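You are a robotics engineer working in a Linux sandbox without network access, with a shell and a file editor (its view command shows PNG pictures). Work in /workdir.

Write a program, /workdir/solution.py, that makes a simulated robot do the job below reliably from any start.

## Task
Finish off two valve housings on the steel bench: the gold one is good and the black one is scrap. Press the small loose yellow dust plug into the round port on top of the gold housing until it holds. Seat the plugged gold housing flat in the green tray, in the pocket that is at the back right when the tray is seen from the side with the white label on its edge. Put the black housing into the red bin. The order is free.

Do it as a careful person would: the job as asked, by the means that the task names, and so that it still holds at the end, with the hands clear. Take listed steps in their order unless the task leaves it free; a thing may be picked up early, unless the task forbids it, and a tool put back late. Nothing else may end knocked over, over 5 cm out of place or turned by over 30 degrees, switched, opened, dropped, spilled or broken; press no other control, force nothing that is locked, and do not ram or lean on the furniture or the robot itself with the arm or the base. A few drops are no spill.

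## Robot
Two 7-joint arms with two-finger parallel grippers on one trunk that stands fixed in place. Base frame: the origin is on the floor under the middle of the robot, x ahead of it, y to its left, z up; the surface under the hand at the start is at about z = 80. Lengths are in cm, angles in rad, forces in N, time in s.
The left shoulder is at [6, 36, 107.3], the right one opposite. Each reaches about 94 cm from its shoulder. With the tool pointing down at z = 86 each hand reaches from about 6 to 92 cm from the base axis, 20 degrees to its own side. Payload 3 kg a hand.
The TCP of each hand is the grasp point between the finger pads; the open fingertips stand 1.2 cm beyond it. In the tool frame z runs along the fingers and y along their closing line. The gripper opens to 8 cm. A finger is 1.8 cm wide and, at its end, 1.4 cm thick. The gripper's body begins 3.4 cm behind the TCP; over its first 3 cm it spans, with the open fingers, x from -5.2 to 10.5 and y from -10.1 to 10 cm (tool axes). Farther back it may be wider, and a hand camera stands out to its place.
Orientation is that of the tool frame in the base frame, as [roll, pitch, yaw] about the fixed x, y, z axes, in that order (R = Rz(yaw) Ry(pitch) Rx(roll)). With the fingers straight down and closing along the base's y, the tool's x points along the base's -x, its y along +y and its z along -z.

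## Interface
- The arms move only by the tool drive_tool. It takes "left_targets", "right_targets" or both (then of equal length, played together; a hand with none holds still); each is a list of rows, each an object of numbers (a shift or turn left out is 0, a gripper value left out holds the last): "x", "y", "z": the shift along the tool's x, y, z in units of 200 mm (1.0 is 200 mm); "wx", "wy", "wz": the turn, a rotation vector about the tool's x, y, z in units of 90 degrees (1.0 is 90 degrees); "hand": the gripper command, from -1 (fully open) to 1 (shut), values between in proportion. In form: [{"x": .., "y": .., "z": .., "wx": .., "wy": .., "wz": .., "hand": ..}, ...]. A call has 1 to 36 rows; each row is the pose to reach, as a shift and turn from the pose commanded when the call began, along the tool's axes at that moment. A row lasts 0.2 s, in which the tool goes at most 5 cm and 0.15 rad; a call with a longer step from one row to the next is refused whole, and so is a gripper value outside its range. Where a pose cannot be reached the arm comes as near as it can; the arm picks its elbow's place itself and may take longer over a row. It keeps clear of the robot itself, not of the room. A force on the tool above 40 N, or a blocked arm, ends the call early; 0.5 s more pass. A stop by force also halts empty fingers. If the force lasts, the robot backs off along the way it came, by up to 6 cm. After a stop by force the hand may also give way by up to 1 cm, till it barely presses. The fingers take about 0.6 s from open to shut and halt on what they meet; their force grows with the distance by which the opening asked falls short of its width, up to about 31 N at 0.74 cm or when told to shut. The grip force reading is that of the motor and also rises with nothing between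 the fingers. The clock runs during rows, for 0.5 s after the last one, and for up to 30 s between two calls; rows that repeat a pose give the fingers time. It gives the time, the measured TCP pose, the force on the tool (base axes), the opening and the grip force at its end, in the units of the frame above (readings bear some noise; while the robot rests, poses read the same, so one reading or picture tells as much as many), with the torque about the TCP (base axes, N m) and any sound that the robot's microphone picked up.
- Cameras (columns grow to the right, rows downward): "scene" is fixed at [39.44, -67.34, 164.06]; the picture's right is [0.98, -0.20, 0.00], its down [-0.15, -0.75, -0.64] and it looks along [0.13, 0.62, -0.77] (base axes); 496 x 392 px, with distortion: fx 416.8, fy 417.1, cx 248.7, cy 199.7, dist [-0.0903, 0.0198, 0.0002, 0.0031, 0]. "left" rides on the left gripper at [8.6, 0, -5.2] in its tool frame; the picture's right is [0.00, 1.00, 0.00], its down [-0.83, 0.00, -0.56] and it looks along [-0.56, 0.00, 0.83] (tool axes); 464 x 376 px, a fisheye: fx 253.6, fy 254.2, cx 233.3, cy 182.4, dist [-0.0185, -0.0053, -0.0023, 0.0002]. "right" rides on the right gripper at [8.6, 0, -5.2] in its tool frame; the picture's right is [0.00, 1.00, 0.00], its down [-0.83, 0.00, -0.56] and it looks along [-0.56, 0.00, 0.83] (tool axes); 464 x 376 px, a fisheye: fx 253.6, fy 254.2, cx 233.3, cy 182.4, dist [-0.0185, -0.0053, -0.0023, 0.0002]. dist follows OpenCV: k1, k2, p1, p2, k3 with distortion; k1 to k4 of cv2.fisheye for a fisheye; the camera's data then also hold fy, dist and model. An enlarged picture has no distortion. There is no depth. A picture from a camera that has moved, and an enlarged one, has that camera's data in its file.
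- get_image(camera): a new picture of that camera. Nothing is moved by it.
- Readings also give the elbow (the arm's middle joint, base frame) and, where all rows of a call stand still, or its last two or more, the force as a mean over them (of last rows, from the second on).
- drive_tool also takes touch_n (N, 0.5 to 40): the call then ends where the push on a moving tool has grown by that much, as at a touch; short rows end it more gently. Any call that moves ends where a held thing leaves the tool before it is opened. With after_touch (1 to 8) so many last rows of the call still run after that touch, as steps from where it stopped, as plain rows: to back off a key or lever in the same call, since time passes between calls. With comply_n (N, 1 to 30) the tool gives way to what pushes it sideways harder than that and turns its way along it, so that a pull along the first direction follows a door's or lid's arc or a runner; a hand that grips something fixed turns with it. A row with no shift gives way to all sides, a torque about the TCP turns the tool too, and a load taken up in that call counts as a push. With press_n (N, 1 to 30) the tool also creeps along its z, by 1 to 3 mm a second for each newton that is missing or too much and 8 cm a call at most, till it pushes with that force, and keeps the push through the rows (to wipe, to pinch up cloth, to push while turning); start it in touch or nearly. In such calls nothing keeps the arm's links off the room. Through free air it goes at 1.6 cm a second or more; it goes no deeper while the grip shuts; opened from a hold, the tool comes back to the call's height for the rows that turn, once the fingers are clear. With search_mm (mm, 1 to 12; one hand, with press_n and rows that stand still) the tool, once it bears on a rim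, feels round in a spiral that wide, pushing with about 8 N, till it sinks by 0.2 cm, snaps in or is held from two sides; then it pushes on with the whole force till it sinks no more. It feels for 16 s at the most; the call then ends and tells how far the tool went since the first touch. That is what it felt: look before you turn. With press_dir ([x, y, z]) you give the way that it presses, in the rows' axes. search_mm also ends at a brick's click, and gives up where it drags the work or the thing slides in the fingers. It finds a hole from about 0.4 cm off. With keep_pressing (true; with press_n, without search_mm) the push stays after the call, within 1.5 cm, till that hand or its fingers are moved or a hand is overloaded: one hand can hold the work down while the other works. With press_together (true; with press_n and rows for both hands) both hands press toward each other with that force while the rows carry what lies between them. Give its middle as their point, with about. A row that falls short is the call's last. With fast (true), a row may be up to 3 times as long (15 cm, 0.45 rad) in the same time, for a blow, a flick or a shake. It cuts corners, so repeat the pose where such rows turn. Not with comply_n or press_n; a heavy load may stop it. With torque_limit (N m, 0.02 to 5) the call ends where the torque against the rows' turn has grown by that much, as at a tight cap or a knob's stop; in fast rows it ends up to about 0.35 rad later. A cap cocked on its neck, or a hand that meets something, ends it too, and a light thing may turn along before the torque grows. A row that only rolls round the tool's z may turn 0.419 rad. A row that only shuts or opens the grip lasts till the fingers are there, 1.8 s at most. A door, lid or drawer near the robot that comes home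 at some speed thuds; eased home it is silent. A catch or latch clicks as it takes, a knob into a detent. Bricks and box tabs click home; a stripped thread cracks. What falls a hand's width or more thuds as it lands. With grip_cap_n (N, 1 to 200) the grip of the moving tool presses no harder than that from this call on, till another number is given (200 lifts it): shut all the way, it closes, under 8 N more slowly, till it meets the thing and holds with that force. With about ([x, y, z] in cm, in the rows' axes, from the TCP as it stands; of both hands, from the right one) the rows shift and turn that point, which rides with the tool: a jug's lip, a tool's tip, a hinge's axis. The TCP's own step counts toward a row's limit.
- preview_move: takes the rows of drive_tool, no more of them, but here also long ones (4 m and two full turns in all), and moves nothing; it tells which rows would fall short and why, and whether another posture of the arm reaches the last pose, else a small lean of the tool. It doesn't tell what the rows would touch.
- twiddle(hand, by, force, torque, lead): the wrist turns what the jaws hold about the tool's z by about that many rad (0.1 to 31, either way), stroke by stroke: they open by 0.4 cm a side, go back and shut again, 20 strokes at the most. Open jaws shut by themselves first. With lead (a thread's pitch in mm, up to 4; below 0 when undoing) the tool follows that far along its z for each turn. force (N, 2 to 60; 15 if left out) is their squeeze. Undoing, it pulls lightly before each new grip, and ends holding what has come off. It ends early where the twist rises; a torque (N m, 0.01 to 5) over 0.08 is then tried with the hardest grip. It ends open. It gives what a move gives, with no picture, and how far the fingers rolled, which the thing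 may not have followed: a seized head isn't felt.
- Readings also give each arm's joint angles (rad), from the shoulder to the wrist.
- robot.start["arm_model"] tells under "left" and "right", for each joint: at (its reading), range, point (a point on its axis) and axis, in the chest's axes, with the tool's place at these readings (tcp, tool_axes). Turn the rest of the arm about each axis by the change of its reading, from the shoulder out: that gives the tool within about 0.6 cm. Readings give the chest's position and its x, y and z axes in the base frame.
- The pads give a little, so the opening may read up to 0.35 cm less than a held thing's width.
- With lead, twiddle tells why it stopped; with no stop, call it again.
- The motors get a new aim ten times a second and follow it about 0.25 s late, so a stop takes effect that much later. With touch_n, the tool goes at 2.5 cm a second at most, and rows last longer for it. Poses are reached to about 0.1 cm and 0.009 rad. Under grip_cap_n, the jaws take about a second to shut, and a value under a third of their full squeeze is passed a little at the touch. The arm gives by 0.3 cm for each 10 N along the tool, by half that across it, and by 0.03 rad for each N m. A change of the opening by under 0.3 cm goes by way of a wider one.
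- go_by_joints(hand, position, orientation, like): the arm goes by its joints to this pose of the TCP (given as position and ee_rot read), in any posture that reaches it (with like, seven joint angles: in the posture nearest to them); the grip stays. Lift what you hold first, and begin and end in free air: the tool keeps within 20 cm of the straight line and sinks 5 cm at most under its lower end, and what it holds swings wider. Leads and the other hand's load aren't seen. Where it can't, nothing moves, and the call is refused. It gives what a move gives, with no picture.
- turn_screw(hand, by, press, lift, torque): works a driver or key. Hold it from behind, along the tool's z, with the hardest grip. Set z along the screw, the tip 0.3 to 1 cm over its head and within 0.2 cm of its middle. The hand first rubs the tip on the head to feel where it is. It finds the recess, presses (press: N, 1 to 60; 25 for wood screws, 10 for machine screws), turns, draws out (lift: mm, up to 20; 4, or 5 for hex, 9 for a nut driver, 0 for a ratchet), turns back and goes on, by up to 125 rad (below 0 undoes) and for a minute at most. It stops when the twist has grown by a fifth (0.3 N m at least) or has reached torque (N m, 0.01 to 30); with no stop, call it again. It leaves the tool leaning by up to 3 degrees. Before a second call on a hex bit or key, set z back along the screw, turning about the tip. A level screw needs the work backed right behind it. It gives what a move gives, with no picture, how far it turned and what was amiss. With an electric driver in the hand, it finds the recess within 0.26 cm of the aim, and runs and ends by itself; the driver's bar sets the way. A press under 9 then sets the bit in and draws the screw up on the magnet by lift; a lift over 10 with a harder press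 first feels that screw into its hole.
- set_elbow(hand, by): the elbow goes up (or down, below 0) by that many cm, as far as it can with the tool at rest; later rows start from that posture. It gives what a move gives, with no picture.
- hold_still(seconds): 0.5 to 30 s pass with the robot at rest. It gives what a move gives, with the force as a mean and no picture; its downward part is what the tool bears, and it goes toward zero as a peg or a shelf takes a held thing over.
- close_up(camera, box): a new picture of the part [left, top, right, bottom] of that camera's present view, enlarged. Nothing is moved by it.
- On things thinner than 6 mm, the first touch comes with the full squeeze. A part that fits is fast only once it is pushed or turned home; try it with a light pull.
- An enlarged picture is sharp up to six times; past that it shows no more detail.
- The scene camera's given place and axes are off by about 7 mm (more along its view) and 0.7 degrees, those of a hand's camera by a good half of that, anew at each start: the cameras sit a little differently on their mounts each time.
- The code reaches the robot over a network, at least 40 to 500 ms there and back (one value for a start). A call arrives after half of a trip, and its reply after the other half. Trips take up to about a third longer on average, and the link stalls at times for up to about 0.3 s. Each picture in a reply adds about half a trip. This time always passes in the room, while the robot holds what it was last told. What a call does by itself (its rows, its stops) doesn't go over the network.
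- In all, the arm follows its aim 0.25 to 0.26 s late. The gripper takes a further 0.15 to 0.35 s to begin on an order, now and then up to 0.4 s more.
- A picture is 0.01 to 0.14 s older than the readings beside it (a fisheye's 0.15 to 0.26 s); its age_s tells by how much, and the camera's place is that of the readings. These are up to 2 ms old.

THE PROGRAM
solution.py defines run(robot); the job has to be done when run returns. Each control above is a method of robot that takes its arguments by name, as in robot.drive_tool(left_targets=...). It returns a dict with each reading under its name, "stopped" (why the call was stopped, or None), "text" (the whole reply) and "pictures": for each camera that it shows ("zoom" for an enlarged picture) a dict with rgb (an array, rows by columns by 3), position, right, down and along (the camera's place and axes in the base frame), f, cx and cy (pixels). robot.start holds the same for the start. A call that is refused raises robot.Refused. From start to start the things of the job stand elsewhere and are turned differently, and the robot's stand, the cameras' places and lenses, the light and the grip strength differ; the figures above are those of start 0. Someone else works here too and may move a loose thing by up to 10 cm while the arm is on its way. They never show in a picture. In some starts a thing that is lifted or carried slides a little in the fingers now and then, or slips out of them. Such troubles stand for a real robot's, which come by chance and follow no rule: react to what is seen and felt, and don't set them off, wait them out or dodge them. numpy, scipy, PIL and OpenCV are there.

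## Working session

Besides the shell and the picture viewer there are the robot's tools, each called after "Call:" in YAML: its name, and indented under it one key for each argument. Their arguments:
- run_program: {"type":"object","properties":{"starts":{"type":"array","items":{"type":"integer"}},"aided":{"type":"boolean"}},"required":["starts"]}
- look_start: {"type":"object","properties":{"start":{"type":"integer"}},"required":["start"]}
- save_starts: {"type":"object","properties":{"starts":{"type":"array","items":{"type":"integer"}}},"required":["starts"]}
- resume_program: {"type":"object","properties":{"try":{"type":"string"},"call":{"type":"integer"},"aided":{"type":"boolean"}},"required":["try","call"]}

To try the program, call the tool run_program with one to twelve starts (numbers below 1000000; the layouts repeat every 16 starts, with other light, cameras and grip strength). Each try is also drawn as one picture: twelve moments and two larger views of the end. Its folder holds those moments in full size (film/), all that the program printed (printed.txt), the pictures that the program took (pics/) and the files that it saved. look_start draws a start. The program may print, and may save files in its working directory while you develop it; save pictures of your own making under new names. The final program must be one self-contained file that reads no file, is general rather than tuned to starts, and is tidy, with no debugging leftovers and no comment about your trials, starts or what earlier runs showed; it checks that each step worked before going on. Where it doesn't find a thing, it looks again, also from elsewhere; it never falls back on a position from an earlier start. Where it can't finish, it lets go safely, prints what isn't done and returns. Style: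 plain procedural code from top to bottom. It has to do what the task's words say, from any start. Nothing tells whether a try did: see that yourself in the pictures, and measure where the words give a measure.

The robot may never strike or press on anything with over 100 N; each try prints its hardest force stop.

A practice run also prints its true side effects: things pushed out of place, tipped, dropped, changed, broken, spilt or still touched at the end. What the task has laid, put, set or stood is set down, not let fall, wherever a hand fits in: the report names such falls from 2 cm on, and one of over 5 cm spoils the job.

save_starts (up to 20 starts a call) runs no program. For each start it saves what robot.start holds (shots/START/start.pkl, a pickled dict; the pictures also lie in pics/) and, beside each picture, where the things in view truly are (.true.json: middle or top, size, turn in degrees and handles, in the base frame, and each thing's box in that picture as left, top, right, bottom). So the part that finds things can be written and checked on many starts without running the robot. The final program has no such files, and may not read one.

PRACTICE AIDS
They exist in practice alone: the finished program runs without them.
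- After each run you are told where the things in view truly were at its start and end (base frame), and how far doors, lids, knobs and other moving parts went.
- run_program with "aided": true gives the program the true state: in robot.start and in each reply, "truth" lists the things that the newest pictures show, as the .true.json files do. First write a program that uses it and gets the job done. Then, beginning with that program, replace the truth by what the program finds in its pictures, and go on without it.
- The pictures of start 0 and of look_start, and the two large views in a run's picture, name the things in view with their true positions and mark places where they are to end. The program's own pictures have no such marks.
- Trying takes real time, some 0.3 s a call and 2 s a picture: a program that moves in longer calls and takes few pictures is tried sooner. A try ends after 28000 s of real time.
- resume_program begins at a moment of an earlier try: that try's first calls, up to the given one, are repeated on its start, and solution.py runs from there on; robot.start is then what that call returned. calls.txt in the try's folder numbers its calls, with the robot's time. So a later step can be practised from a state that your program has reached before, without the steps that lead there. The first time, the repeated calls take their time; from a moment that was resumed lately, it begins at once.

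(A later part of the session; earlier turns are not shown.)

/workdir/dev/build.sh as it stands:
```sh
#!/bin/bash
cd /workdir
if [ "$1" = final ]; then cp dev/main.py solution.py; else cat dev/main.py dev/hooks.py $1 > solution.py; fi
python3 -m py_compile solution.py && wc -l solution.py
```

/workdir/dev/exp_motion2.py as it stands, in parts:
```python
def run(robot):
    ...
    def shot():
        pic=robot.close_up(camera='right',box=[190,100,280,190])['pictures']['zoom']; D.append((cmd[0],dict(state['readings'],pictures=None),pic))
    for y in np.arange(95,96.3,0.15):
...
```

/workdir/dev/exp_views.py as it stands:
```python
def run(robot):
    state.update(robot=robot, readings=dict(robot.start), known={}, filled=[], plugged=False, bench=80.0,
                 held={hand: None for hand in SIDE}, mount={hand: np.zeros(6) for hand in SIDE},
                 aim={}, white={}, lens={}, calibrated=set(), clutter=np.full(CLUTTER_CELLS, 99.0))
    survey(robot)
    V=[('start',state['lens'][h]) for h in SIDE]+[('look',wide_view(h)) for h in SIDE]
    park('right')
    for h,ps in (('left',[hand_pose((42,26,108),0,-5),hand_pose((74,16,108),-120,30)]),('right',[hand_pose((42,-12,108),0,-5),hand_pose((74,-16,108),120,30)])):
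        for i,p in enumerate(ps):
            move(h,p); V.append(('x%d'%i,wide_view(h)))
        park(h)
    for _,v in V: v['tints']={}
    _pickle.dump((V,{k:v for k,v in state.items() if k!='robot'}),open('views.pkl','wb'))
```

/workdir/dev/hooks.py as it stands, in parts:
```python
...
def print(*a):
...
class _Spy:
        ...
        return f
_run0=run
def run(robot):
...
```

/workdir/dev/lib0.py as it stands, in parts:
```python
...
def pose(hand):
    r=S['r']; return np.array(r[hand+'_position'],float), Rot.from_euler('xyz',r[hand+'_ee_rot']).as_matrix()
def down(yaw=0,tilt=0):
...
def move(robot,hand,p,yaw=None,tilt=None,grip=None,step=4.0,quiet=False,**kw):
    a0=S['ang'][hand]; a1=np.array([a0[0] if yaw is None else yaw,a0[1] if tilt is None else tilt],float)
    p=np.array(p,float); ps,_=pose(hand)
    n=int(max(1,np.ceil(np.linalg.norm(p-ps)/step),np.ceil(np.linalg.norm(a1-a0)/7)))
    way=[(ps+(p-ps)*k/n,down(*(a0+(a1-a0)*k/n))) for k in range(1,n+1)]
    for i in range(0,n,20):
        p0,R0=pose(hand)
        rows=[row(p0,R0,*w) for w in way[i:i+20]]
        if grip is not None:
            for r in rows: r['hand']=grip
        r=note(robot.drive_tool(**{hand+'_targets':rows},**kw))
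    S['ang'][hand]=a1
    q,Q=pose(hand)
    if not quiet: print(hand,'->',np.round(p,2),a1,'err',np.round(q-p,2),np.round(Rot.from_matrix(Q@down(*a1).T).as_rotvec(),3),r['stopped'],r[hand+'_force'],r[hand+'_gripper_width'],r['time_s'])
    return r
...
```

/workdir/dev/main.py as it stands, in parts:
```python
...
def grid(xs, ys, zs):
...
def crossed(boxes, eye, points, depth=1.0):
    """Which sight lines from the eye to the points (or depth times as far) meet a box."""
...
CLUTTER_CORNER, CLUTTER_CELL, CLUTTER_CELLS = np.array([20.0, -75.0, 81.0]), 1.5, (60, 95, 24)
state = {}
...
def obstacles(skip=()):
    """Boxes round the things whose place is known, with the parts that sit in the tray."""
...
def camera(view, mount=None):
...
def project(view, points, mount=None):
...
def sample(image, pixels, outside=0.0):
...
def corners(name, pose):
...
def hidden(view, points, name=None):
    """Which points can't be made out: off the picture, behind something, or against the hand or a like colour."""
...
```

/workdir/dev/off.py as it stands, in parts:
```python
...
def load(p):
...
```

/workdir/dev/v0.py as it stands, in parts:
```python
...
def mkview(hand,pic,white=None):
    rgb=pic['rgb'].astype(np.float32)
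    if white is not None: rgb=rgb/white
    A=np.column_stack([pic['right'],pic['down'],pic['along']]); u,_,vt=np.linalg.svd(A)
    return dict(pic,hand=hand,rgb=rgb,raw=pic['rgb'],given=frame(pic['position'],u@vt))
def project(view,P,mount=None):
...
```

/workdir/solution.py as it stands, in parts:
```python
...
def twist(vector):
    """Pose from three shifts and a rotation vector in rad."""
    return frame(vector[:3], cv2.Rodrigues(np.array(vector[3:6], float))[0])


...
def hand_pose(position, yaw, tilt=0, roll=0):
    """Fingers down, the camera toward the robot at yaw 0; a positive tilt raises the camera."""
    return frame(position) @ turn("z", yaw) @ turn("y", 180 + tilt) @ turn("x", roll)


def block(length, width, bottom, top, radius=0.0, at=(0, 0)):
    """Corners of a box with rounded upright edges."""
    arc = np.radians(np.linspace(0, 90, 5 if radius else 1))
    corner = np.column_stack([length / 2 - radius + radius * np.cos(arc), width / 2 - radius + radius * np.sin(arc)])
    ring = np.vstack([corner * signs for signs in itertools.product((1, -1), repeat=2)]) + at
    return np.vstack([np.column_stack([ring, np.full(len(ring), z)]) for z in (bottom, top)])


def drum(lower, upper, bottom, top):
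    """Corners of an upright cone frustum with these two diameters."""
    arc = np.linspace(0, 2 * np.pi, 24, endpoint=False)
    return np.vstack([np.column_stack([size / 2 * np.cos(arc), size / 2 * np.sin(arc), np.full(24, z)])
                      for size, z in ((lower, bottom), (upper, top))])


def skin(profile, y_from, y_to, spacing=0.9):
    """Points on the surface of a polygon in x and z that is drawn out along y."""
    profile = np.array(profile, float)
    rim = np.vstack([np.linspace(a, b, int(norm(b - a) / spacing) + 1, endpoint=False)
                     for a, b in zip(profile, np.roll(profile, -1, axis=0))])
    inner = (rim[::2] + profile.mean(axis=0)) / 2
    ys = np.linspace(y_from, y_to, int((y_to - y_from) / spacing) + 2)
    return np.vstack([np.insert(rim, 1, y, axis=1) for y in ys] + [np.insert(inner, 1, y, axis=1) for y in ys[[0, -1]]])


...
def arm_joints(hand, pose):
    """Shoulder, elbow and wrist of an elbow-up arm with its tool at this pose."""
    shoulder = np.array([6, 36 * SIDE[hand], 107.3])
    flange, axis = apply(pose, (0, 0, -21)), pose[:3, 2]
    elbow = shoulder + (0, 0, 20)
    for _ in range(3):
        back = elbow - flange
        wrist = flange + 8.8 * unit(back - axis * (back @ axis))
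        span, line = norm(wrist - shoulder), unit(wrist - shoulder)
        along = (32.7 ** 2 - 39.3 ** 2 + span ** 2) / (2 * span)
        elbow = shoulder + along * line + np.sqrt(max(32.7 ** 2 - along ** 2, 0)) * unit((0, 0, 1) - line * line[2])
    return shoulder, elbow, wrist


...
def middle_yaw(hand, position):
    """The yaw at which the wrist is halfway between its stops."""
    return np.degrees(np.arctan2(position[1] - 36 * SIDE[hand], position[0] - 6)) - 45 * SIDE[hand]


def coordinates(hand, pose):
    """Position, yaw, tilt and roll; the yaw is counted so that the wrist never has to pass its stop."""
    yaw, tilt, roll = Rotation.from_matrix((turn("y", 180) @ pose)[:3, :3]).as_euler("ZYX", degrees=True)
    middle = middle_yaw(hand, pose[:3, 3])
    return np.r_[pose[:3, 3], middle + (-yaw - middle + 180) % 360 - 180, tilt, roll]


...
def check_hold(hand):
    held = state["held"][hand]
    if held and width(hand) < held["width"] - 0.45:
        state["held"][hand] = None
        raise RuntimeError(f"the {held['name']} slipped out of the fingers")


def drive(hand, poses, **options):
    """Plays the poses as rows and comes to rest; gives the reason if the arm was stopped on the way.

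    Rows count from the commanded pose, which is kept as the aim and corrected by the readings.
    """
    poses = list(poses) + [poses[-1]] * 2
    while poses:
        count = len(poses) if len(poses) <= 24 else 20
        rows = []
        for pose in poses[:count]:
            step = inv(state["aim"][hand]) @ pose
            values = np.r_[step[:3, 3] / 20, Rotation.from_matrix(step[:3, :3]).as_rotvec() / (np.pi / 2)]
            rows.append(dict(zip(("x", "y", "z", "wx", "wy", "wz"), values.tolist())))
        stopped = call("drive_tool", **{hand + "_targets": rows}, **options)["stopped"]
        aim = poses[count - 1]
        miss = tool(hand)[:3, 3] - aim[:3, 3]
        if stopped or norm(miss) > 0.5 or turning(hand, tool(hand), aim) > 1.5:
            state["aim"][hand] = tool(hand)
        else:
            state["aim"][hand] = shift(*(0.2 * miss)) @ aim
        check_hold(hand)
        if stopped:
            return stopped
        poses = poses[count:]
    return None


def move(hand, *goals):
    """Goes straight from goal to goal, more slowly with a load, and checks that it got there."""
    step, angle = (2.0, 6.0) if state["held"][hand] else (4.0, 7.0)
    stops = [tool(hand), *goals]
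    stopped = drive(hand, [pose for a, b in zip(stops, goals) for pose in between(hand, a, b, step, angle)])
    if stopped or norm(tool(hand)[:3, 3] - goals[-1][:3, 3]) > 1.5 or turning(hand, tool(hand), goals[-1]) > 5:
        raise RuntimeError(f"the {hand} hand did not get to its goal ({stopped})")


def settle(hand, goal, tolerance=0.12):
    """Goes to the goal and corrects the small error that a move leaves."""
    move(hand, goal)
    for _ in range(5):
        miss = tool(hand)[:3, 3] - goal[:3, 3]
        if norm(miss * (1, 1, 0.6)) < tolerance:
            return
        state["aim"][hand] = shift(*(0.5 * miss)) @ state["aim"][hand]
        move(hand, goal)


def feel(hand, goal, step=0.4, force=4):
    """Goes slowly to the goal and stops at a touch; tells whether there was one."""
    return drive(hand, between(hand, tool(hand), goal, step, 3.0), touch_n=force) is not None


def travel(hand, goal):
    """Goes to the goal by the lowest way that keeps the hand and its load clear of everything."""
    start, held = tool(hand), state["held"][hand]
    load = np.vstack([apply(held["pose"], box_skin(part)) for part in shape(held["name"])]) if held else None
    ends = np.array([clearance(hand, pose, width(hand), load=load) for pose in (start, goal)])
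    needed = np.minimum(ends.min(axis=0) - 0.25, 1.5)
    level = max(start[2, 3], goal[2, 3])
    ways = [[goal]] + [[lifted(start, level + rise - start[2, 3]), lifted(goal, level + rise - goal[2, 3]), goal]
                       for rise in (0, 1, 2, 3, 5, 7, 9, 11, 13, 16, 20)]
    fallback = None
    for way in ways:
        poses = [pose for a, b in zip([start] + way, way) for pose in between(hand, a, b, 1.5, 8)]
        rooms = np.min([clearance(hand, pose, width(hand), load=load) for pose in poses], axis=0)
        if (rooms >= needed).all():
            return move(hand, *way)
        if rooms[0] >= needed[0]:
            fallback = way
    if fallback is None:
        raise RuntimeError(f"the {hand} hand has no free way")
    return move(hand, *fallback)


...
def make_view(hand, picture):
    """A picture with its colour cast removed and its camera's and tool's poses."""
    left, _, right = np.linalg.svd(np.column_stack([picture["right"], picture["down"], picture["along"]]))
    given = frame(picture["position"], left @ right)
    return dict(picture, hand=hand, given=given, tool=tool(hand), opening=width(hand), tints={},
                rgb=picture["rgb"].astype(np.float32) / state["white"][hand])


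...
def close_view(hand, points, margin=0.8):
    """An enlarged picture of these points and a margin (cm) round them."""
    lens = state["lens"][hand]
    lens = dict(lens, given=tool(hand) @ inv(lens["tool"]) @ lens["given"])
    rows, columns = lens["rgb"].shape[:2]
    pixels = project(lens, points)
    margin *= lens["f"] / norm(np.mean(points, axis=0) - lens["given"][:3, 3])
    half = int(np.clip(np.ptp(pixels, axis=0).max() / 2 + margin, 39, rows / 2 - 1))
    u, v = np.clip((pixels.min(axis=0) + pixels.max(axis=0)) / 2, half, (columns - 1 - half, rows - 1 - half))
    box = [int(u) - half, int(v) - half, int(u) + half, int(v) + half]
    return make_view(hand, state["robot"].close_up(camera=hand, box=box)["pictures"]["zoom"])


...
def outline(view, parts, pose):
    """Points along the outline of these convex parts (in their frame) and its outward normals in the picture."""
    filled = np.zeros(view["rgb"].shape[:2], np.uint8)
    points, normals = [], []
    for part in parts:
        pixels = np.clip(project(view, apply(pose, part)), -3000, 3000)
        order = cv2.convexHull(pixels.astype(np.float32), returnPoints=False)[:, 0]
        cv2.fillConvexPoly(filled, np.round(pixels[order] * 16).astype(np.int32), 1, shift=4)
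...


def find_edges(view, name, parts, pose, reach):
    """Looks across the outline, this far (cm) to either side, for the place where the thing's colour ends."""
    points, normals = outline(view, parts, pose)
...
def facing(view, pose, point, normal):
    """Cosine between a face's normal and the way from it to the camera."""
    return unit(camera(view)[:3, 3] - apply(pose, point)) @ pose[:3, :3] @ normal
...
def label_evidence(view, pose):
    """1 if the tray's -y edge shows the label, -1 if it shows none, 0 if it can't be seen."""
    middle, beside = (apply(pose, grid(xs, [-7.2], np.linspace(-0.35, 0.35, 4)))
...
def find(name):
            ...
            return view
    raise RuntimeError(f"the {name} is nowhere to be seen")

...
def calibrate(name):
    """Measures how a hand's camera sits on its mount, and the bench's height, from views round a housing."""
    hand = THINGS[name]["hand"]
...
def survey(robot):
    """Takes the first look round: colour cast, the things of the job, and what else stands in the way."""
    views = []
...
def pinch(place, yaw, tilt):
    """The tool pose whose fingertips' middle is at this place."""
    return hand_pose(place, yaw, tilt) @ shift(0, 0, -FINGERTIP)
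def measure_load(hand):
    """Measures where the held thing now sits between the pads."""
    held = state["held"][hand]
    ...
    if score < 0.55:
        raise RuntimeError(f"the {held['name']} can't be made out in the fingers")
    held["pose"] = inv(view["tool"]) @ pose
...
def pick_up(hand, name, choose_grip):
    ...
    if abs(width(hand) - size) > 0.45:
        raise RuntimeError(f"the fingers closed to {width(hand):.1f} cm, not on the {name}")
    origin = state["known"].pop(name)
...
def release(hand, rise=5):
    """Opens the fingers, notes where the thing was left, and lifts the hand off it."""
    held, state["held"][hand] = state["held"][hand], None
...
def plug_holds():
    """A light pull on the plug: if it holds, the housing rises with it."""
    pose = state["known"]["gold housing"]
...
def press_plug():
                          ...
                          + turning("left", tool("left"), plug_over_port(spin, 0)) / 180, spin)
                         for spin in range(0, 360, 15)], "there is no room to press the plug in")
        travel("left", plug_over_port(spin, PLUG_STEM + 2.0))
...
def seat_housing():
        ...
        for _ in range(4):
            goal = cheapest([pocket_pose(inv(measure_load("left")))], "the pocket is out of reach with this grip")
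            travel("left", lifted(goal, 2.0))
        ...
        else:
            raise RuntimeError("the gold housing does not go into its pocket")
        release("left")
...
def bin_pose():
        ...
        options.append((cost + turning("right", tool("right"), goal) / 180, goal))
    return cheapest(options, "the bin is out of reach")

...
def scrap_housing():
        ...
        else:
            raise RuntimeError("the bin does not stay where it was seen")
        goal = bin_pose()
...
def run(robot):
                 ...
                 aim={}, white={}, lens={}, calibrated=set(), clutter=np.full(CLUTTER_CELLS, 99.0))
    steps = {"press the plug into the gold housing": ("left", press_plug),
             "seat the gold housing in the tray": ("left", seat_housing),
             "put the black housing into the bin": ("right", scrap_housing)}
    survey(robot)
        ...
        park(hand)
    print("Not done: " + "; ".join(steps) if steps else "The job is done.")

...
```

Call:
run_program:
  starts: [3,6,13]
  aided: true

```text
start 3: the program ran to its end; ended at 38 s after 27 calls; force stops 0; side effects: none; picture: runs/013_start3/film.png
truly, at the start (base frame, cm): valve housing middle [62.7, -7.0, 81.1], turned -19.0 degrees; green tray fourth pocket top [84.6, 0.2, 80.8], turned -92.0 degrees; valve housing middle [54.1, -11.5, 81.1], turned 70.0 degrees; reject bin top [58.8, -40.9, 80.4], turned -8.0 degrees; reject bin middle [58.8, -40.9, 86.2], turned -8.0 degrees; code reader middle [82.4, -24.9, 88.3], turned -160.0 degrees; dust plug middle [59.0, 13.0, 81.0], turned -90.0 degrees
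truly, at the end (base frame, cm): valve housing middle [62.7, -7.0, 81.1], turned -19.0 degrees; green tray fourth pocket top [84.6, 0.2, 80.8], turned -92.0 degrees; valve housing middle [54.1, -11.5, 81.1], turned 70.0 degrees; reject bin top [58.8, -40.9, 80.4], turned -8.0 degrees; reject bin middle [58.8, -40.9, 86.2], turned -8.0 degrees; cell lamp switch middle [79.5, 43.2, 86.7], turned to 90.0 degrees (shut 0.0, open 90.0)
truly, parts that move: cell lamp switch turns from 0 (shut) to 90 (open) degrees: 90 at the start, 90 to 90 on the way, 90 at the end; start button slides from 0 (shut) to 4 (open) mm: -0 at the start, -0 to -0 on the way, -0 at the end; parts scale tare button slides from 0 (shut) to 2 (open) mm: -0 at the start, -0 to -0 on the way, -0 at the end; gauge plunger slides from 0 (shut) to 29 (open) mm: -0 at the start, -0 to -0 on the way, -0 at the end; test button slides from 0 (shut) to 4 (open) mm: -0 at the start, -0 to -0 on the way, -0 at the end

start 6: the program crashed; ended at 24 s after 23 calls; force stops 0; side effects: none; picture: runs/013_start6/film.png
truly, at the start (base frame, cm): valve housing middle [59.5, 2.4, 81.1], turned 107.0 degrees; green tray fourth pocket top [74.6, 10.2, 80.8], turned -92.0 degrees; valve housing middle [39.8, -2.1, 81.1], turned 43.0 degrees; reject bin top [54.0, -23.3, 80.4], turned 2.0 degrees; code reader middle [72.4, -14.9, 88.3], turned -160.0 degrees; reject bin middle [54.0, -23.3, 86.2], turned 2.0 degrees; dust plug middle [49.0, 23.0, 81.0], turned -90.0 degrees; dust plug middle [74.8, 20.9, 83.5], turned -92.0 degrees; valve housing middle [67.5, 32.2, 81.9], turned -89.0 degrees; sponge middle [71.0, -4.0, 81.6]; part tray middle [71.2, 15.0, 80.8], turned -92.0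 degrees; valve housing middle [75.0, 19.6, 81.9], turned -92.0 degrees
truly, at the end (base frame, cm): valve housing middle [59.5, 2.4, 81.1], turned 107.0 degrees; green tray fourth pocket top [74.6, 10.2, 80.8], turned -92.0 degrees; valve housing middle [39.8, -2.1, 81.1], turned 43.0 degrees; reject bin top [54.0, -23.3, 80.4], turned 2.0 degrees; reject bin middle [54.0, -23.3, 86.2], turned 2.0 degrees; ink pad middle [73.0, -47.0, 80.8], turned -93.0 degrees; route card middle [69.0, -32.0, 80.1], turned -87.0 degrees; gauge plunger middle [96.5, -5.0, 98.0], slid to -0.0 (shut 0.0, open 2.9)
truly, parts that move: cell lamp switch turns from 0 (shut) to 90 (open) degrees: 90 at the start, 90 to 90 on the way, 90 at the end; test button slides from 0 (shut) to 4 (open) mm: -0 at the start, -0 to -0 on the way, -0 at the end; gauge plunger slides from 0 (shut) to 29 (open) mm: -0 at the start, -0 to -0 on the way, -0 at the end; tester clamp turns from 0 (shut) to 100 (open) degrees: 100 at the start, 100 to 100 on the way, 100 at the end
Traceback (most recent call last):
  File "solution.py", line 1144, in run
    park(h)
    ~~~~^^^
  File "solution.py", line 391, in park
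    travel(hand, PARKED[hand])
    ~~~~~~^^^^^^^^^^^^^^^^^^^^
  File "solution.py", line 382, in travel
    return move(hand, *fallback)
  File "solution.py", line 342, in move
    stopped = drive(hand, [pose for a, b in zip(stops, goals) for pose in between(hand, a, b, step, angle)])
  File "solution.py", line 324, in drive
    stopped = call("drive_tool", **{hand + "_targets": rows}, **options)["stopped"]
              ~~~~^^^^^^^^^^^^^^^^^^^^^^^^^^^^^^^^^^^^^^^^^^^^^^^^^^^^^^
  File "solution.py", line 1103, in call
    r=_call0(control,**k)
  File "solution.py", line 268, in call
    reply = getattr(state["robot"], control)(**arguments)
Refused: row 1 steps farther than a row can; nothing moved

start 13: the program ran to its end; ended at 35 s after 27 calls; force stops 0; side effects: none; picture: runs/013_start13/film.png
truly, at the start (base frame, cm): valve housing middle [69.9, 1.4, 81.1], turned 72.0 degrees; green tray fourth pocket top [84.6, 5.2, 80.8], turned -92.0 degrees; valve housing middle [63.4, -6.8, 81.1], turned 71.0 degrees; reject bin top [54.6, -25.7, 80.4], turned -174.0 degrees; reject bin middle [54.6, -25.7, 86.2], turned -174.0 degrees; dust plug middle [59.0, 18.0, 81.0], turned -90.0 degrees; code reader middle [82.4, -19.9, 88.3], turned -160.0 degrees; route card middle [79.0, -37.0, 80.1], turned -87.0 degrees; sponge middle [81.0, -9.0, 81.6]; valve housing middle [77.5, 27.2, 81.9], turned -89.0 degrees
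truly, at the end (base frame, cm): valve housing middle [69.9, 1.4, 81.1], turned 72.0 degrees; green tray fourth pocket top [84.6, 5.2, 80.8], turned -92.0 degrees; valve housing middle [63.4, -6.8, 81.1], turned 71.0 degrees; reject bin top [54.6, -25.7, 80.4], turned -174.0 degrees; reject bin middle [54.6, -25.7, 86.2], turned -174.0 degrees; dust plug middle [59.0, 18.0, 81.0], turned -90.0 degrees
truly, parts that move: cell lamp switch turns from 0 (shut) to 90 (open) degrees: 90 at the start, 90 to 90 on the way, 90 at the end; test button slides from 0 (shut) to 4 (open) mm: -0 at the start, -0 to -0 on the way, -0 at the end; gauge plunger slides from 0 (shut) to 29 (open) mm: -0 at the start, -0 to -0 on the way, -0 at the end; ultrasonic bath timer knob turns from 0 (shut) to 270 (open) degrees: 0 at the start, 0 to 0 on the way, 0 at the end
```

```bash
cd /workdir; tail -8 runs/013_start6/log.txt | cut -c1-200; grep -h '#' runs/013_*/log.txt | cut -c1-150
```

```text
tail: cannot open 'runs/013_start6/log.txt' for reading: No such file or directory
grep: runs/013_*/log.txt: No such file or directory
```

```bash
cd /workdir && tail -5 runs/013_start6/calls.txt; python3 - <<'EOF'
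s=open('dev/hooks.py').read()
i=s.index("_run0=run")
s=s[:i]+'''def _logged(_run0):
  def run(robot):
    try: _run0(_Spy(robot))
    finally:
        open('log.txt','w').write('\\n'.join(_LOG)+'\\n')
        ims=list(_SHOTS)
        for k in range(0,len(ims),24):
            part=ims[k:k+24]
            while len(part)%6: part.append(np.zeros_like(ims[0]))
            cv2.imwrite('sheet%d.jpg'%(k//24),np.vstack([np.hstack(part[i:i+6]) for i in range(0,len(part),6)])[...,::-1])
  return run
run=_logged(run)
'''
open('dev/hooks.py','w').write(s)
EOF
echo "run=_logged(run)" >> dev/exp_views.py; dev/build.sh dev/exp_views.py
cat > dev/t3.py <<'EOF'
import sys; sys.path.insert(0,'/workdir/dev')
from off import *
def carve(views):
    points = CLUTTER_CORNER + CLUTTER_CELL * grid(*[np.arange(count) for count in CLUTTER_CELLS])
    hues=[];seens=[]
    for view in views:
        seen=~hidden(view,points)
        px=project(view,points)
        rgb=np.column_stack([sample(cv2.GaussianBlur(view['rgb'][...,k],(0,0),1.0),px) for k in range(3)])
        chroma=(rgb-rgb.mean(1,keepdims=True))/(rgb.max(1,keepdims=True)+20)
        chroma[crossed(obstacles(), camera(view)[:3, 3], points, np.inf)]=0
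        hues.append(chroma*seen[:,None]); seens.append(seen)
    hues=np.array(hues); seens=np.array(seens)
    mean=hues.sum(0); mean/=norm(mean,axis=1,keepdims=True)+1e-9
    along=(hues*mean).sum(2)
    agree=(along>0.15)&(along>0.8*norm(hues,axis=2))
    solid=(agree.sum(0)>=3)&((seens&~agree).sum(0)==0)
    return solid.reshape(CLUTTER_CELLS)
ims=[]
for st in (3,13):
    V,S=pickle.load(open('/workdir/runs/013_start%d/views.pkl'%st,'rb')); state.update(S)
    print([t for t,_ in V],list(S['known']))
    for sel in (('start','look'),('start','look','x0'),('start','look','x0','x1')):
        solid=carve([v for t,v in V if t in sel])
        solid = np.maximum.accumulate(solid[..., ::-1], axis=2)[..., ::-1]
        h=solid.sum(axis=2)*CLUTTER_CELL
        im=cv2.applyColorMap(np.clip(h*10,0,255).astype(np.uint8),cv2.COLORMAP_JET); im[h==0]=230
        im=cv2.resize(im,None,fx=6,fy=6,interpolation=cv2.INTER_NEAREST)
        for n,P in state['known'].items():
            c=corners(n,P); uv=((c[:,:2]-CLUTTER_CORNER[:2])/CLUTTER_CELL*6+3)[:,::-1]
            cv2.polylines(im,[cv2.convexHull(uv.astype(np.int32))],True,(0,0,0))
        ims.append(im[::-1,::-1])
row=[cv2.resize(np.clip(v['rgb'],0,255).astype(np.uint8)[...,::-1],(427,346)) for t,v in V[4:]]
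row=np.hstack(row); row=np.hstack([row,np.zeros((346,2,3),np.uint8)])
cv2.imwrite('/workdir/view/clut.png',np.vstack([np.hstack(ims[i:i+3]) for i in range(0,len(ims),3)]+[row]))
EOF
time python3 dev/t3.py
```

```text
18 15.7 s drive_tool
19 15.7 s get_image
20 20.3 s drive_tool
21 20.4 s get_image
22 23.8 s drive_tool
1149 solution.py
['start', 'start', 'look', 'look', 'x0', 'x1', 'x0', 'x1'] ['bin', 'tray', 'gold housing', 'black housing', 'plug']
['start', 'start', 'look', 'look', 'x0', 'x1', 'x0', 'x1'] ['bin', 'tray', 'gold housing', 'black housing', 'plug']
real	0m17.193s
user	0m33.717s
sys	0m0.243s
```

View /workdir/view/clut.png

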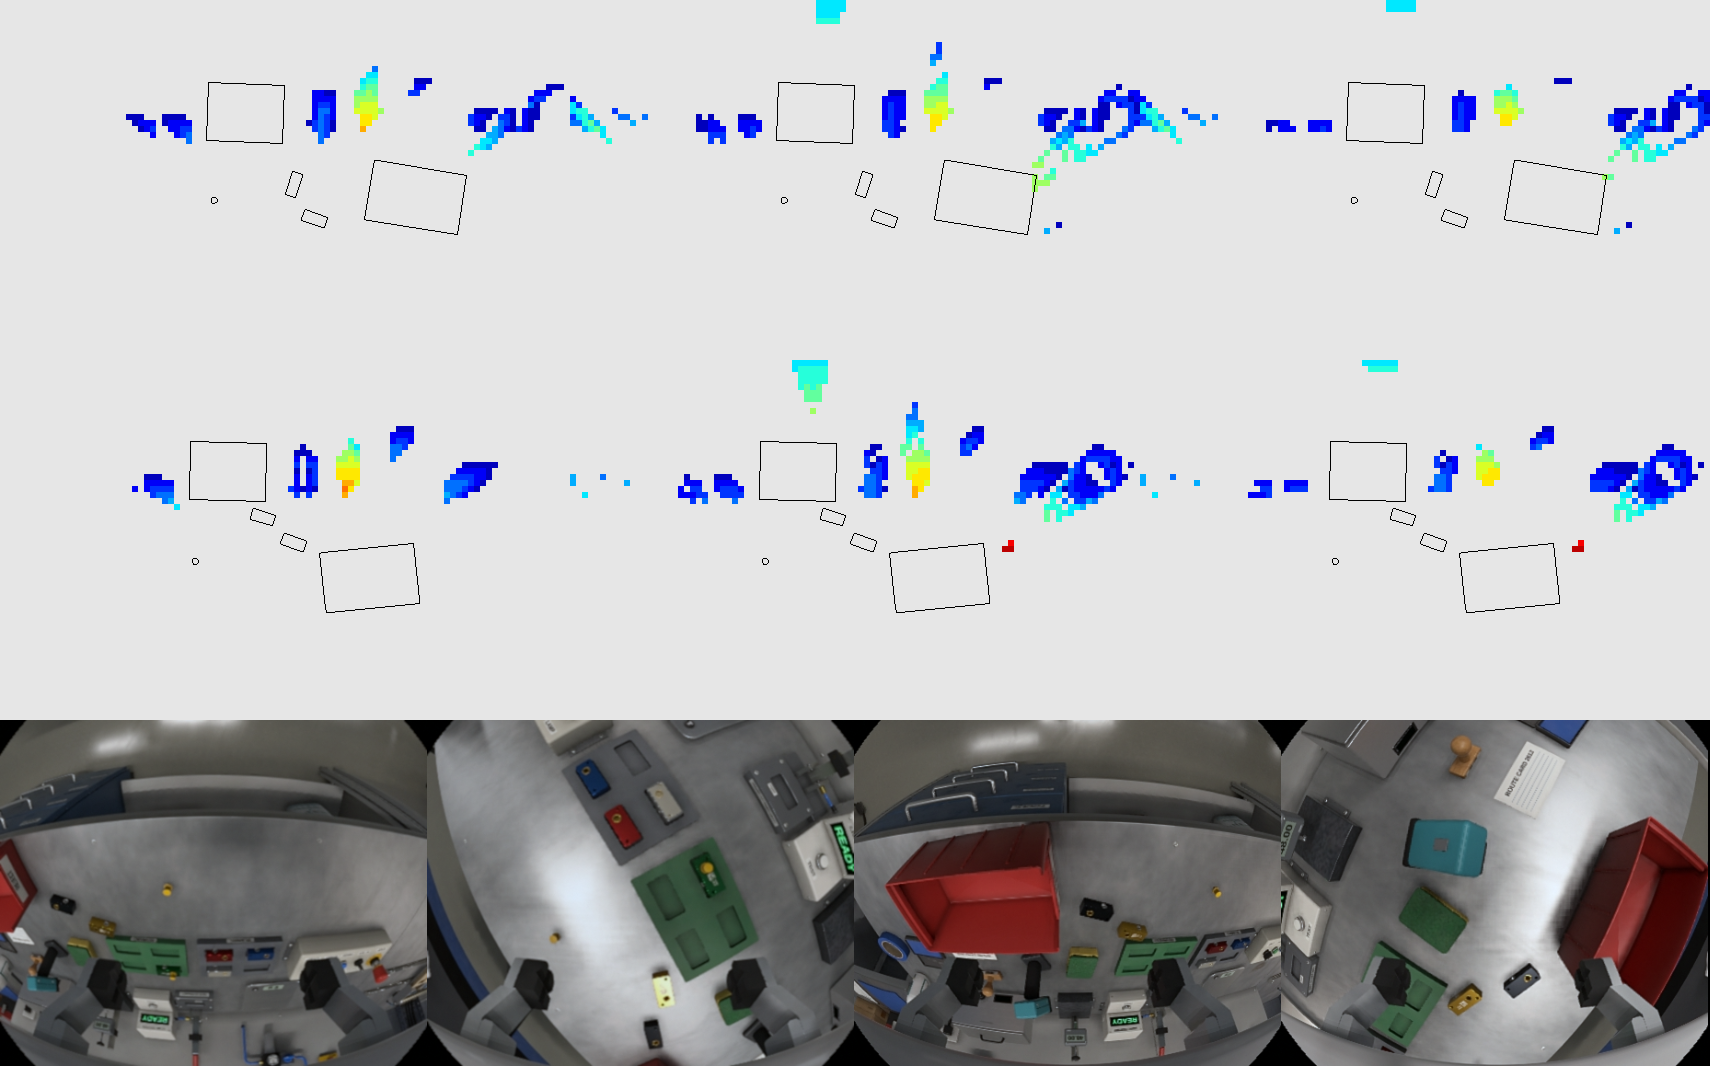

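Call:
run_program:
  starts: [6]
  aided: true

```text
start 6: the program crashed; ended at 24 s after 23 calls; force stops 0; side effects: none; picture: runs/014_start6/film.png
truly, at the start (base frame, cm): valve housing middle [59.5, 2.4, 81.1], turned 107.0 degrees; green tray fourth pocket top [74.6, 10.2, 80.8], turned -92.0 degrees; valve housing middle [39.8, -2.1, 81.1], turned 43.0 degrees; reject bin top [54.0, -23.3, 80.4], turned 2.0 degrees; code reader middle [72.4, -14.9, 88.3], turned -160.0 degrees; reject bin middle [54.0, -23.3, 86.2], turned 2.0 degrees; dust plug middle [49.0, 23.0, 81.0], turned -90.0 degrees; dust plug middle [74.8, 20.9, 83.5], turned -92.0 degrees; valve housing middle [67.5, 32.2, 81.9], turned -89.0 degrees; sponge middle [71.0, -4.0, 81.6]; part tray middle [71.2, 15.0, 80.8], turned -92.0 degrees; valve housing middle [75.0, 19.6, 81.9], turned -92.0 degrees
truly, at the end (base frame, cm): valve housing middle [59.5, 2.4, 81.1], turned 107.0 degrees; green tray fourth pocket top [74.6, 10.2, 80.8], turned -92.0 degrees; valve housing middle [39.8, -2.1, 81.1], turned 43.0 degrees; reject bin top [54.0, -23.3, 80.4], turned 2.0 degrees; reject bin middle [54.0, -23.3, 86.2], turned 2.0 degrees; ink pad middle [73.0, -47.0, 80.8], turned -93.0 degrees; route card middle [69.0, -32.0, 80.1], turned -87.0 degrees; gauge plunger middle [96.5, -5.0, 98.0], slid to -0.0 (shut 0.0, open 2.9)
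truly, parts that move: cell lamp switch turns from 0 (shut) to 90 (open) degrees: 90 at the start, 90 to 90 on the way, 90 at the end; test button slides from 0 (shut) to 4 (open) mm: -0 at the start, -0 to -0 on the way, -0 at the end; gauge plunger slides from 0 (shut) to 29 (open) mm: -0 at the start, -0 to -0 on the way, -0 at the end; tester clamp turns from 0 (shut) to 100 (open) degrees: 100 at the start, 100 to 100 on the way, 100 at the end
Traceback (most recent call last):
  File "solution.py", line 1125, in run
    try: _run0(_Spy(robot))
         ~~~~~^^^^^^^^^^^^^
  File "solution.py", line 1146, in run
    park(h)
    ~~~~^^^
  File "solution.py", line 391, in park
    travel(hand, PARKED[hand])
    ~~~~~~^^^^^^^^^^^^^^^^^^^^
  File "solution.py", line 382, in travel
    return move(hand, *fallback)
  File "solution.py", line 342, in move
    stopped = drive(hand, [pose for a, b in zip(stops, goals) for pose in between(hand, a, b, step, angle)])
  File "solution.py", line 324, in drive
    stopped = call("drive_tool", **{hand + "_targets": rows}, **options)["stopped"]
              ~~~~^^^^^^^^^^^^^^^^^^^^^^^^^^^^^^^^^^^^^^^^^^^^^^^^^^^^^^
  File "solution.py", line 1103, in call
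    r=_call0(control,**k)
  File "solution.py", line 268, in call
    reply = getattr(state["robot"], control)(**arguments)
  File "solution.py", line 1119, in f
    r=getattr(s.r,n)(**k)
Refused: row 1 steps farther than a row can; nothing moved
```

```bash
cd /workdir && tail -12 runs/014_start6/log.txt | cut -c1-300
```

```text
   1.8   r 6  [54.88, -27.86, 114.01, 0.15, 15.01, -0.09] w 8.01 F [-0.1, 0.4, -0.4] j7 0.143 el 139
   3.5   l 6  [55.06, 9.97, 113.93, 0.09, 15.18, -0.03] w 7.98 F [-0.4, -0.5, -1.0] j7 0.45 el 138
   3.5 #0 guess bin [54.43, -23.56, 86.21] [1.8, -0.2, 0.1] score 1.00 TRUE [54.0, -23.3, 86.2] yaw 2.0 tilt 0  
   3.5 #1 guess tray [70.85, 14.34, 80.65] [87.3, 0.3, 0.8] score 0.77 TRUE [71.2, 15.0, 80.8] yaw -92.0 tilt 0  
   3.5 #2 guess gold housing [58.63, 1.5, 82.99] [-45.9, 90.0, -62.3] score 0.45 TRUE [59.5, 2.4, 81.1] yaw 107.0 tilt 0  
   3.5 #3 guess black housing [40.47, -2.44, 80.98] [43.0, -0.0, 0.1] score 0.96 TRUE [39.8, -2.1, 81.1] yaw 43.0 tilt 0  
   3.5 #4 guess plug [48.99, 22.32, 81.02] [9.2, -0.0, 0.1] score 1.00 TRUE [49.0, 23.0, 81.0] yaw -90.0 tilt 0  
  13.8   r 19  [46.09, -44.08, 115.94, 0.21, 0.23, -0.03] w 8.01 F [-0.6, -0.1, 0.1] j7 -0.12 el 139
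  15.9   l 8  [41.8, 26.1, 107.9, -0.26, -5.1, -0.09] w 7.98 F [0.8, -0.7, 0.3] j7 0.239 el 138
  20.6   l 20  [73.98, 15.97, 108.18, -120.18, 30.08, 0.09] w 7.98 F [-0.6, -0.2, 0.8] j7 -1.473 el 132
  24.0   l 20  [73.82, 16.0, 129.66, -120.18, 30.02, 0.03] w 7.98 F [0.1, 0.1, 0.0] j7 -1.817 el 125 left hand out of reach, approached as far as the arm can: row 6 (row 6: the arm is stretched; short by 2.4 cm 
```

View /workdir/runs/014_start6/sheet0.jpg

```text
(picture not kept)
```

```bash
cd /workdir && cp dev/main.py dev/main_v1.py && cat > dev/main.py <<'EOF'
"""Put the black valve housing into the red bin, plug the gold one, and seat it in the green tray.

Things are found by colour in the hand cameras and located by fitting the outline of their shape to
enlarged pictures. Lengths are in cm and angles in degrees; poses are 4 x 4 matrices in the base frame.
A step that fails raises RuntimeError; the hand then lets go safely and the step begins with a new look.
"""
import itertools

import cv2
import numpy as np
from numpy.linalg import inv, norm
from scipy.ndimage import distance_transform_edt, map_coordinates
from scipy.spatial.transform import Rotation


# ---------------------------------------------------------------- geometry

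def frame(position=(0, 0, 0), rotation=np.eye(3)):
    pose = np.eye(4)
    pose[:3, :3], pose[:3, 3] = rotation, position
    return pose


def shift(x, y, z):
    return frame((x, y, z))


def twist(vector):
    """Pose from three shifts and a rotation vector in rad."""
    return frame(vector[:3], cv2.Rodrigues(np.array(vector[3:6], float))[0])


def turn(axis, degrees):
    return twist(np.radians(degrees) * np.eye(6)[3 + "xyz".index(axis)])


def lifted(pose, height):
    return shift(0, 0, height) @ pose


def lean(pose):
    """Angle between a pose's z axis and the vertical."""
    return np.degrees(np.arccos(np.clip(pose[2, 2], -1, 1)))


def apply(pose, points):
    return np.asarray(points, float) @ pose[:3, :3].T + pose[:3, 3]


def unit(vector):
    return vector / max(norm(vector), 1e-9)


def grid(xs, ys, zs):
    return np.stack(np.meshgrid(xs, ys, zs, indexing="ij"), -1).reshape(-1, 3).astype(float)


def hand_pose(position, yaw, tilt=0, roll=0):
    """Fingers down, the camera toward the robot at yaw 0; a positive tilt raises the camera."""
    return frame(position) @ turn("z", yaw) @ turn("y", 180 + tilt) @ turn("x", roll)


def block(length, width, bottom, top, radius=0.0, at=(0, 0)):
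    """Corners of a box with rounded upright edges."""
    arc = np.radians(np.linspace(0, 90, 5 if radius else 1))
    corner = np.column_stack([length / 2 - radius + radius * np.cos(arc), width / 2 - radius + radius * np.sin(arc)])
    ring = np.vstack([corner * signs for signs in itertools.product((1, -1), repeat=2)]) + at
    return np.vstack([np.column_stack([ring, np.full(len(ring), z)]) for z in (bottom, top)])


def drum(lower, upper, bottom, top):
    """Corners of an upright cone frustum with these two diameters."""
    arc = np.linspace(0, 2 * np.pi, 24, endpoint=False)
    return np.vstack([np.column_stack([size / 2 * np.cos(arc), size / 2 * np.sin(arc), np.full(24, z)])
                      for size, z in ((lower, bottom), (upper, top))])


def skin(profile, y_from, y_to, spacing=0.9):
    """Points on the surface of a polygon in x and z that is drawn out along y."""
    profile = np.array(profile, float)
    rim = np.vstack([np.linspace(a, b, int(norm(b - a) / spacing) + 1, endpoint=False)
                     for a, b in zip(profile, np.roll(profile, -1, axis=0))])
    inner = (rim[::2] + profile.mean(axis=0)) / 2
    ys = np.linspace(y_from, y_to, int((y_to - y_from) / spacing) + 2)
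    return np.vstack([np.insert(rim, 1, y, axis=1) for y in ys] + [np.insert(inner, 1, y, axis=1) for y in ys[[0, -1]]])


def box_skin(parts):
    """Points on the boxes round these parts."""
    bounds = [(*part.min(axis=0), *part.max(axis=0)) for part in parts]
    return np.vstack([skin([(x0, z0), (x1, z0), (x1, z1), (x0, z1)], y0, y1) for x0, y0, z0, x1, y1, z1 in bounds])


def placed(pose, parts):
    return [(pose, part) for part in parts]


def crossed(solids, eye, points, depth=np.inf, margin=0.0):
    """Which sight lines from the eye through the points meet the box round a (pose, part) within depth times that."""
    hit = np.zeros(len(points), bool)
    for pose, part in solids:
        origin = apply(inv(pose), eye)
        rays = apply(inv(pose), points) - origin + 1e-9
        a, b = (part.min(axis=0) - margin - origin) / rays, (part.max(axis=0) + margin - origin) / rays
        enter, leave = np.minimum(a, b).max(axis=1), np.maximum(a, b).min(axis=1)
        hit |= (enter < leave) & (leave > 0) & (enter < depth)
    return hit


# ---------------------------------------------------------------- the things, each about its own middle

GOLD, BLACK = "gold housing", "black housing"
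HOUSING = [block(5.98, 2.78, -1.05, 1.05, 0.3)]
MARKING = np.vstack([grid(np.linspace(0.3, 0.75, 8), np.linspace(-0.3, 0.6, 14), [1.05]),
                     grid(np.linspace(0.95, 1.6, 6), np.linspace(-0.1, 0.5, 6), [1.05])])
PLUG = [drum(0.72, 0.86, -1.03, -0.46), drum(1.49, 1.49, -0.46, -0.24),
        drum(1.18, 1.18, -0.24, 0.95), drum(1.35, 1.35, 0.95, 1.03)]
PLUG_SEAT = shift(-1.3, -0.2, 1.61)       # the plug, pressed home, in the housing's frame
PLUG_STEM = 0.57
PLUGGED_HOUSING = HOUSING + [apply(PLUG_SEAT, part) for part in PLUG[1:]]

TRAY = [block(19.0, 14.4, -0.8, 0.8)]     # the label is on the -y edge and the pocket floors lie at z = 0
POCKETS = [(4.7, 3.6), (-4.7, 3.6), (4.7, -3.6), (-4.7, -3.6)]
SEAT = shift(*POCKETS[0], 1.05)           # a housing in the back right pocket, in the tray's frame

BIN = [block(1.0, 23.4, -6.2, 6.2, at=(6.95, 0)), block(1.0, 23.4, -6.2, 6.2, at=(-6.95, 0)),
       block(14.9, 1.6, -6.2, 6.2, at=(0, 10.9)), block(14.9, 1.0, -6.2, 0.2, at=(0, -11.2)),
       block(14.9, 23.4, -6.2, -5.8)]     # side walls, back wall, low front wall, floor
BIN_FLOOR, BIN_RIM = -5.8, 6.2

# The ways a thing can rest, each with the yaws at which to try it.
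FLAT, HALF, FULL = np.eye(4), range(0, 180, 30), range(0, 360, 30)
BOX_RESTS = [(FLAT, HALF), (turn("x", 90), HALF), (turn("y", 90), HALF)]
PLUGGED_RESTS = [(rest, FULL) for rest in (FLAT, turn("x", 90), turn("x", -90),
                                           turn("y", 90), turn("y", -90), turn("y", 156))]
PLUG_RESTS = [(FLAT, [0]), (turn("x", 180), [0]), (turn("y", 94), FULL)]

# For each thing: the hand that handles it, its colour, its area seen from above (cm2), how far an edge may
# lie off its outline, how far a first guess may be off, and its size between the fingers.
THINGS = {
    GOLD: dict(hand="left", colour="yellow", area=(7, 50), slack=0.08, reach=1.2,
               parts=HOUSING, rests=BOX_RESTS, size=(5.98, 2.78, 2.1)),
    BLACK: dict(hand="right", colour="black", area=(7, 50), slack=0.08, reach=1.2,
                parts=HOUSING, rests=BOX_RESTS, size=(5.98, 2.78, 2.1)),
    "plug": dict(hand="left", colour="yellow", area=(0.8, 7), slack=0.05, reach=0.6,
                 parts=PLUG, rests=PLUG_RESTS, size=(1.18, 1.18, 2.06)),
    "tray": dict(hand="left", colour="green", area=(130, 450), slack=0.15, reach=2.5,
                 parts=TRAY, rests=[(FLAT, range(0, 180, 15))]),
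    "bin": dict(hand="right", colour="red", area=(200, 1100), slack=0.35, reach=4.0,
                parts=BIN, rests=[(FLAT, range(0, 360, 15))]),
}

# How freely a fit may shift (cm) and turn (rad) a thing, and how far a camera may sit off its mount.
RESTING = (5, 5, 0.02, 0.001, 0.001, 0.5)
LOOSE = (5, 5, 1.5, 0.3, 0.3, 0.5)
BETWEEN_PADS = (0.15, 0.04, 0.15, 0.01, 0.15, 0.01)
MOUNT_SPREAD = (0.4, 0.4, 0.5, 0.007, 0.007, 0.007)

# ---------------------------------------------------------------- the robot

SIDE = {"left": 1, "right": -1}
OTHER = {"left": "right", "right": "left"}
FINGERTIP = 1.2
PALM = block(4.4, 20.4, -16.0, -3.4)
HAND_SKIN = np.vstack([
    box_skin([block(4.4, 20.4, -10.0, -3.4), block(2.4, 3.6, -9.0, -4.6, at=(-4.1, 0))]),
    skin([(9.35, -5.0), (7.4, -6.5), (9.2, -9.0), (11.3, -7.4)], -1.4, 1.4),
    skin([(7.8, -6.8), (2.2, -9.0), (2.6, -10.5), (8.2, -8.3)], -0.8, 0.8),
    *[drum(size, size, z, z - 1) for size, z in ((6.4, -8.9), (9, -11), (9, -13), (9, -15), (10, -18), (10, -22))],
])
ARM_SLICE = drum(7, 12, -6, -3)
TILTS = (0, 7, -7, 14, -14, 21, -21, 28, -28, 35, -35, 42, -42, 49, 56, 62)
PARKED = {"left": hand_pose((46, 40, 116), 0), "right": hand_pose((46, -44, 116), 0)}
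LOOKOUTS = {
    "left": [hand_pose((55, 10, 114), 0, 15), hand_pose((46, -2, 112), -20, 28), hand_pose((70, 8, 108), -120, 30),
             hand_pose((52, 26, 112), 0, 15)],
    "right": [hand_pose((55, -28, 114), 0, 15), hand_pose((48, -4, 112), 20, 28), hand_pose((68, -12, 110), 120, 30),
              hand_pose((54, -44, 116), 0, 25)],
}
# Views round a thing: yaw from the middle of the wrist's range, tilt, distance, and its place in the picture.
VIEWS_ROUND = ((35, -10, 22, (-0.3, -0.1)), (95, 10, 24, (0, -0.3)), (-35, 10, 19, (0.3, 0)),
               (-95, 28, 22, (0, 0)), (-125, -10, 20, (0, 0)), (125, -10, 20, (0, 0)))

# The height map of the bench, and the margins (cm) that the hand must, should and likes to keep.
MAP_CORNER, MAP_CELL, MAP_CELLS = np.array([20.0, -75.0]), 0.2, (448, 704)
MARGINS = (0.35, 1.0, 1.8)

state = {}


# ---------------------------------------------------------------- what is known of the bench

def shape(name):
    return PLUGGED_HOUSING if name == GOLD and state["plugged"] else THINGS[name]["parts"]


def corners(name, pose):
    return apply(pose, np.vstack(shape(name)))


def tray_contents():
    """The finished housings that stood in the tray from the outset, and the places of their plugs."""
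    pockets = state["filled"] if "tray" in state["known"] else []
    return [[(state["known"]["tray"], block(*size, at=pocket)) for pocket in pockets]
            for size in ((6.4, 3.2, 0, 2.2), (4.4, 2.2, 2.2, 3.8))]


def obstacles(skip=None):
    """The parts of all known things but one, as (pose, part)."""
    housings, plugs = tray_contents()
    return housings + plugs + [(pose, part) for name, pose in state["known"].items() if name != skip
                               for part in shape(name)]


def cells(points):
    indices = np.round((np.asarray(points)[..., :2] - MAP_CORNER) / MAP_CELL).astype(np.int32)
    return np.clip(indices, 0, np.array(MAP_CELLS, np.int32) - 1)


def map_points(height, every=1):
    return grid(*[corner + MAP_CELL * np.arange((every - 1) / 2, count, every)
                  for corner, count in zip(MAP_CORNER, MAP_CELLS)], np.atleast_1d(height))


def disc(diameter):
    return cv2.getStructuringElement(cv2.MORPH_ELLIPSE, (round(diameter / MAP_CELL) | 1,) * 2)


def terrain(skip=None):
    """A height map for each margin. Clutter is only roughly known, so it doesn't count in the tightest one."""
    heights = np.full(MAP_CELLS, state["bench"], np.float32)
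    for points in sorted((apply(*solid) for solid in obstacles(skip)), key=lambda points: points[:, 2].max()):
        cv2.fillConvexPoly(heights, cv2.convexHull(cells(points)[:, ::-1].copy()), float(points[:, 2].max()))
    layers = [heights] + [np.maximum(heights, state["clutter"])] * 2
    return np.dstack([cv2.dilate(layer, disc(2 * margin)) for layer, margin in zip(layers, MARGINS)])


def above(ground, points):
    """For each of the height maps, how high the lowest of these points is above it."""
    return (points[:, 2:] - ground[tuple(cells(points).T)]).min(axis=0)


def fingers(opening):
    return [block(width, thick, bottom, top, at=(0, side * (opening / 2 + out + thick / 2)))
            for side in (1, -1)
            for width, thick, out, bottom, top in ((1.8, 1.5, 0, -1.0, FINGERTIP), (2.1, 2.3, 0.4, -3.4, -1.0))]


def arm_joints(hand, pose):
    """Shoulder, elbow and wrist of an elbow-up arm with its tool at this pose."""
    shoulder = np.array([6, 36 * SIDE[hand], 107.3])
    flange, axis = apply(pose, (0, 0, -21)), pose[:3, 2]
    elbow = shoulder + (0, 0, 20)
    for _ in range(3):
        back = elbow - flange
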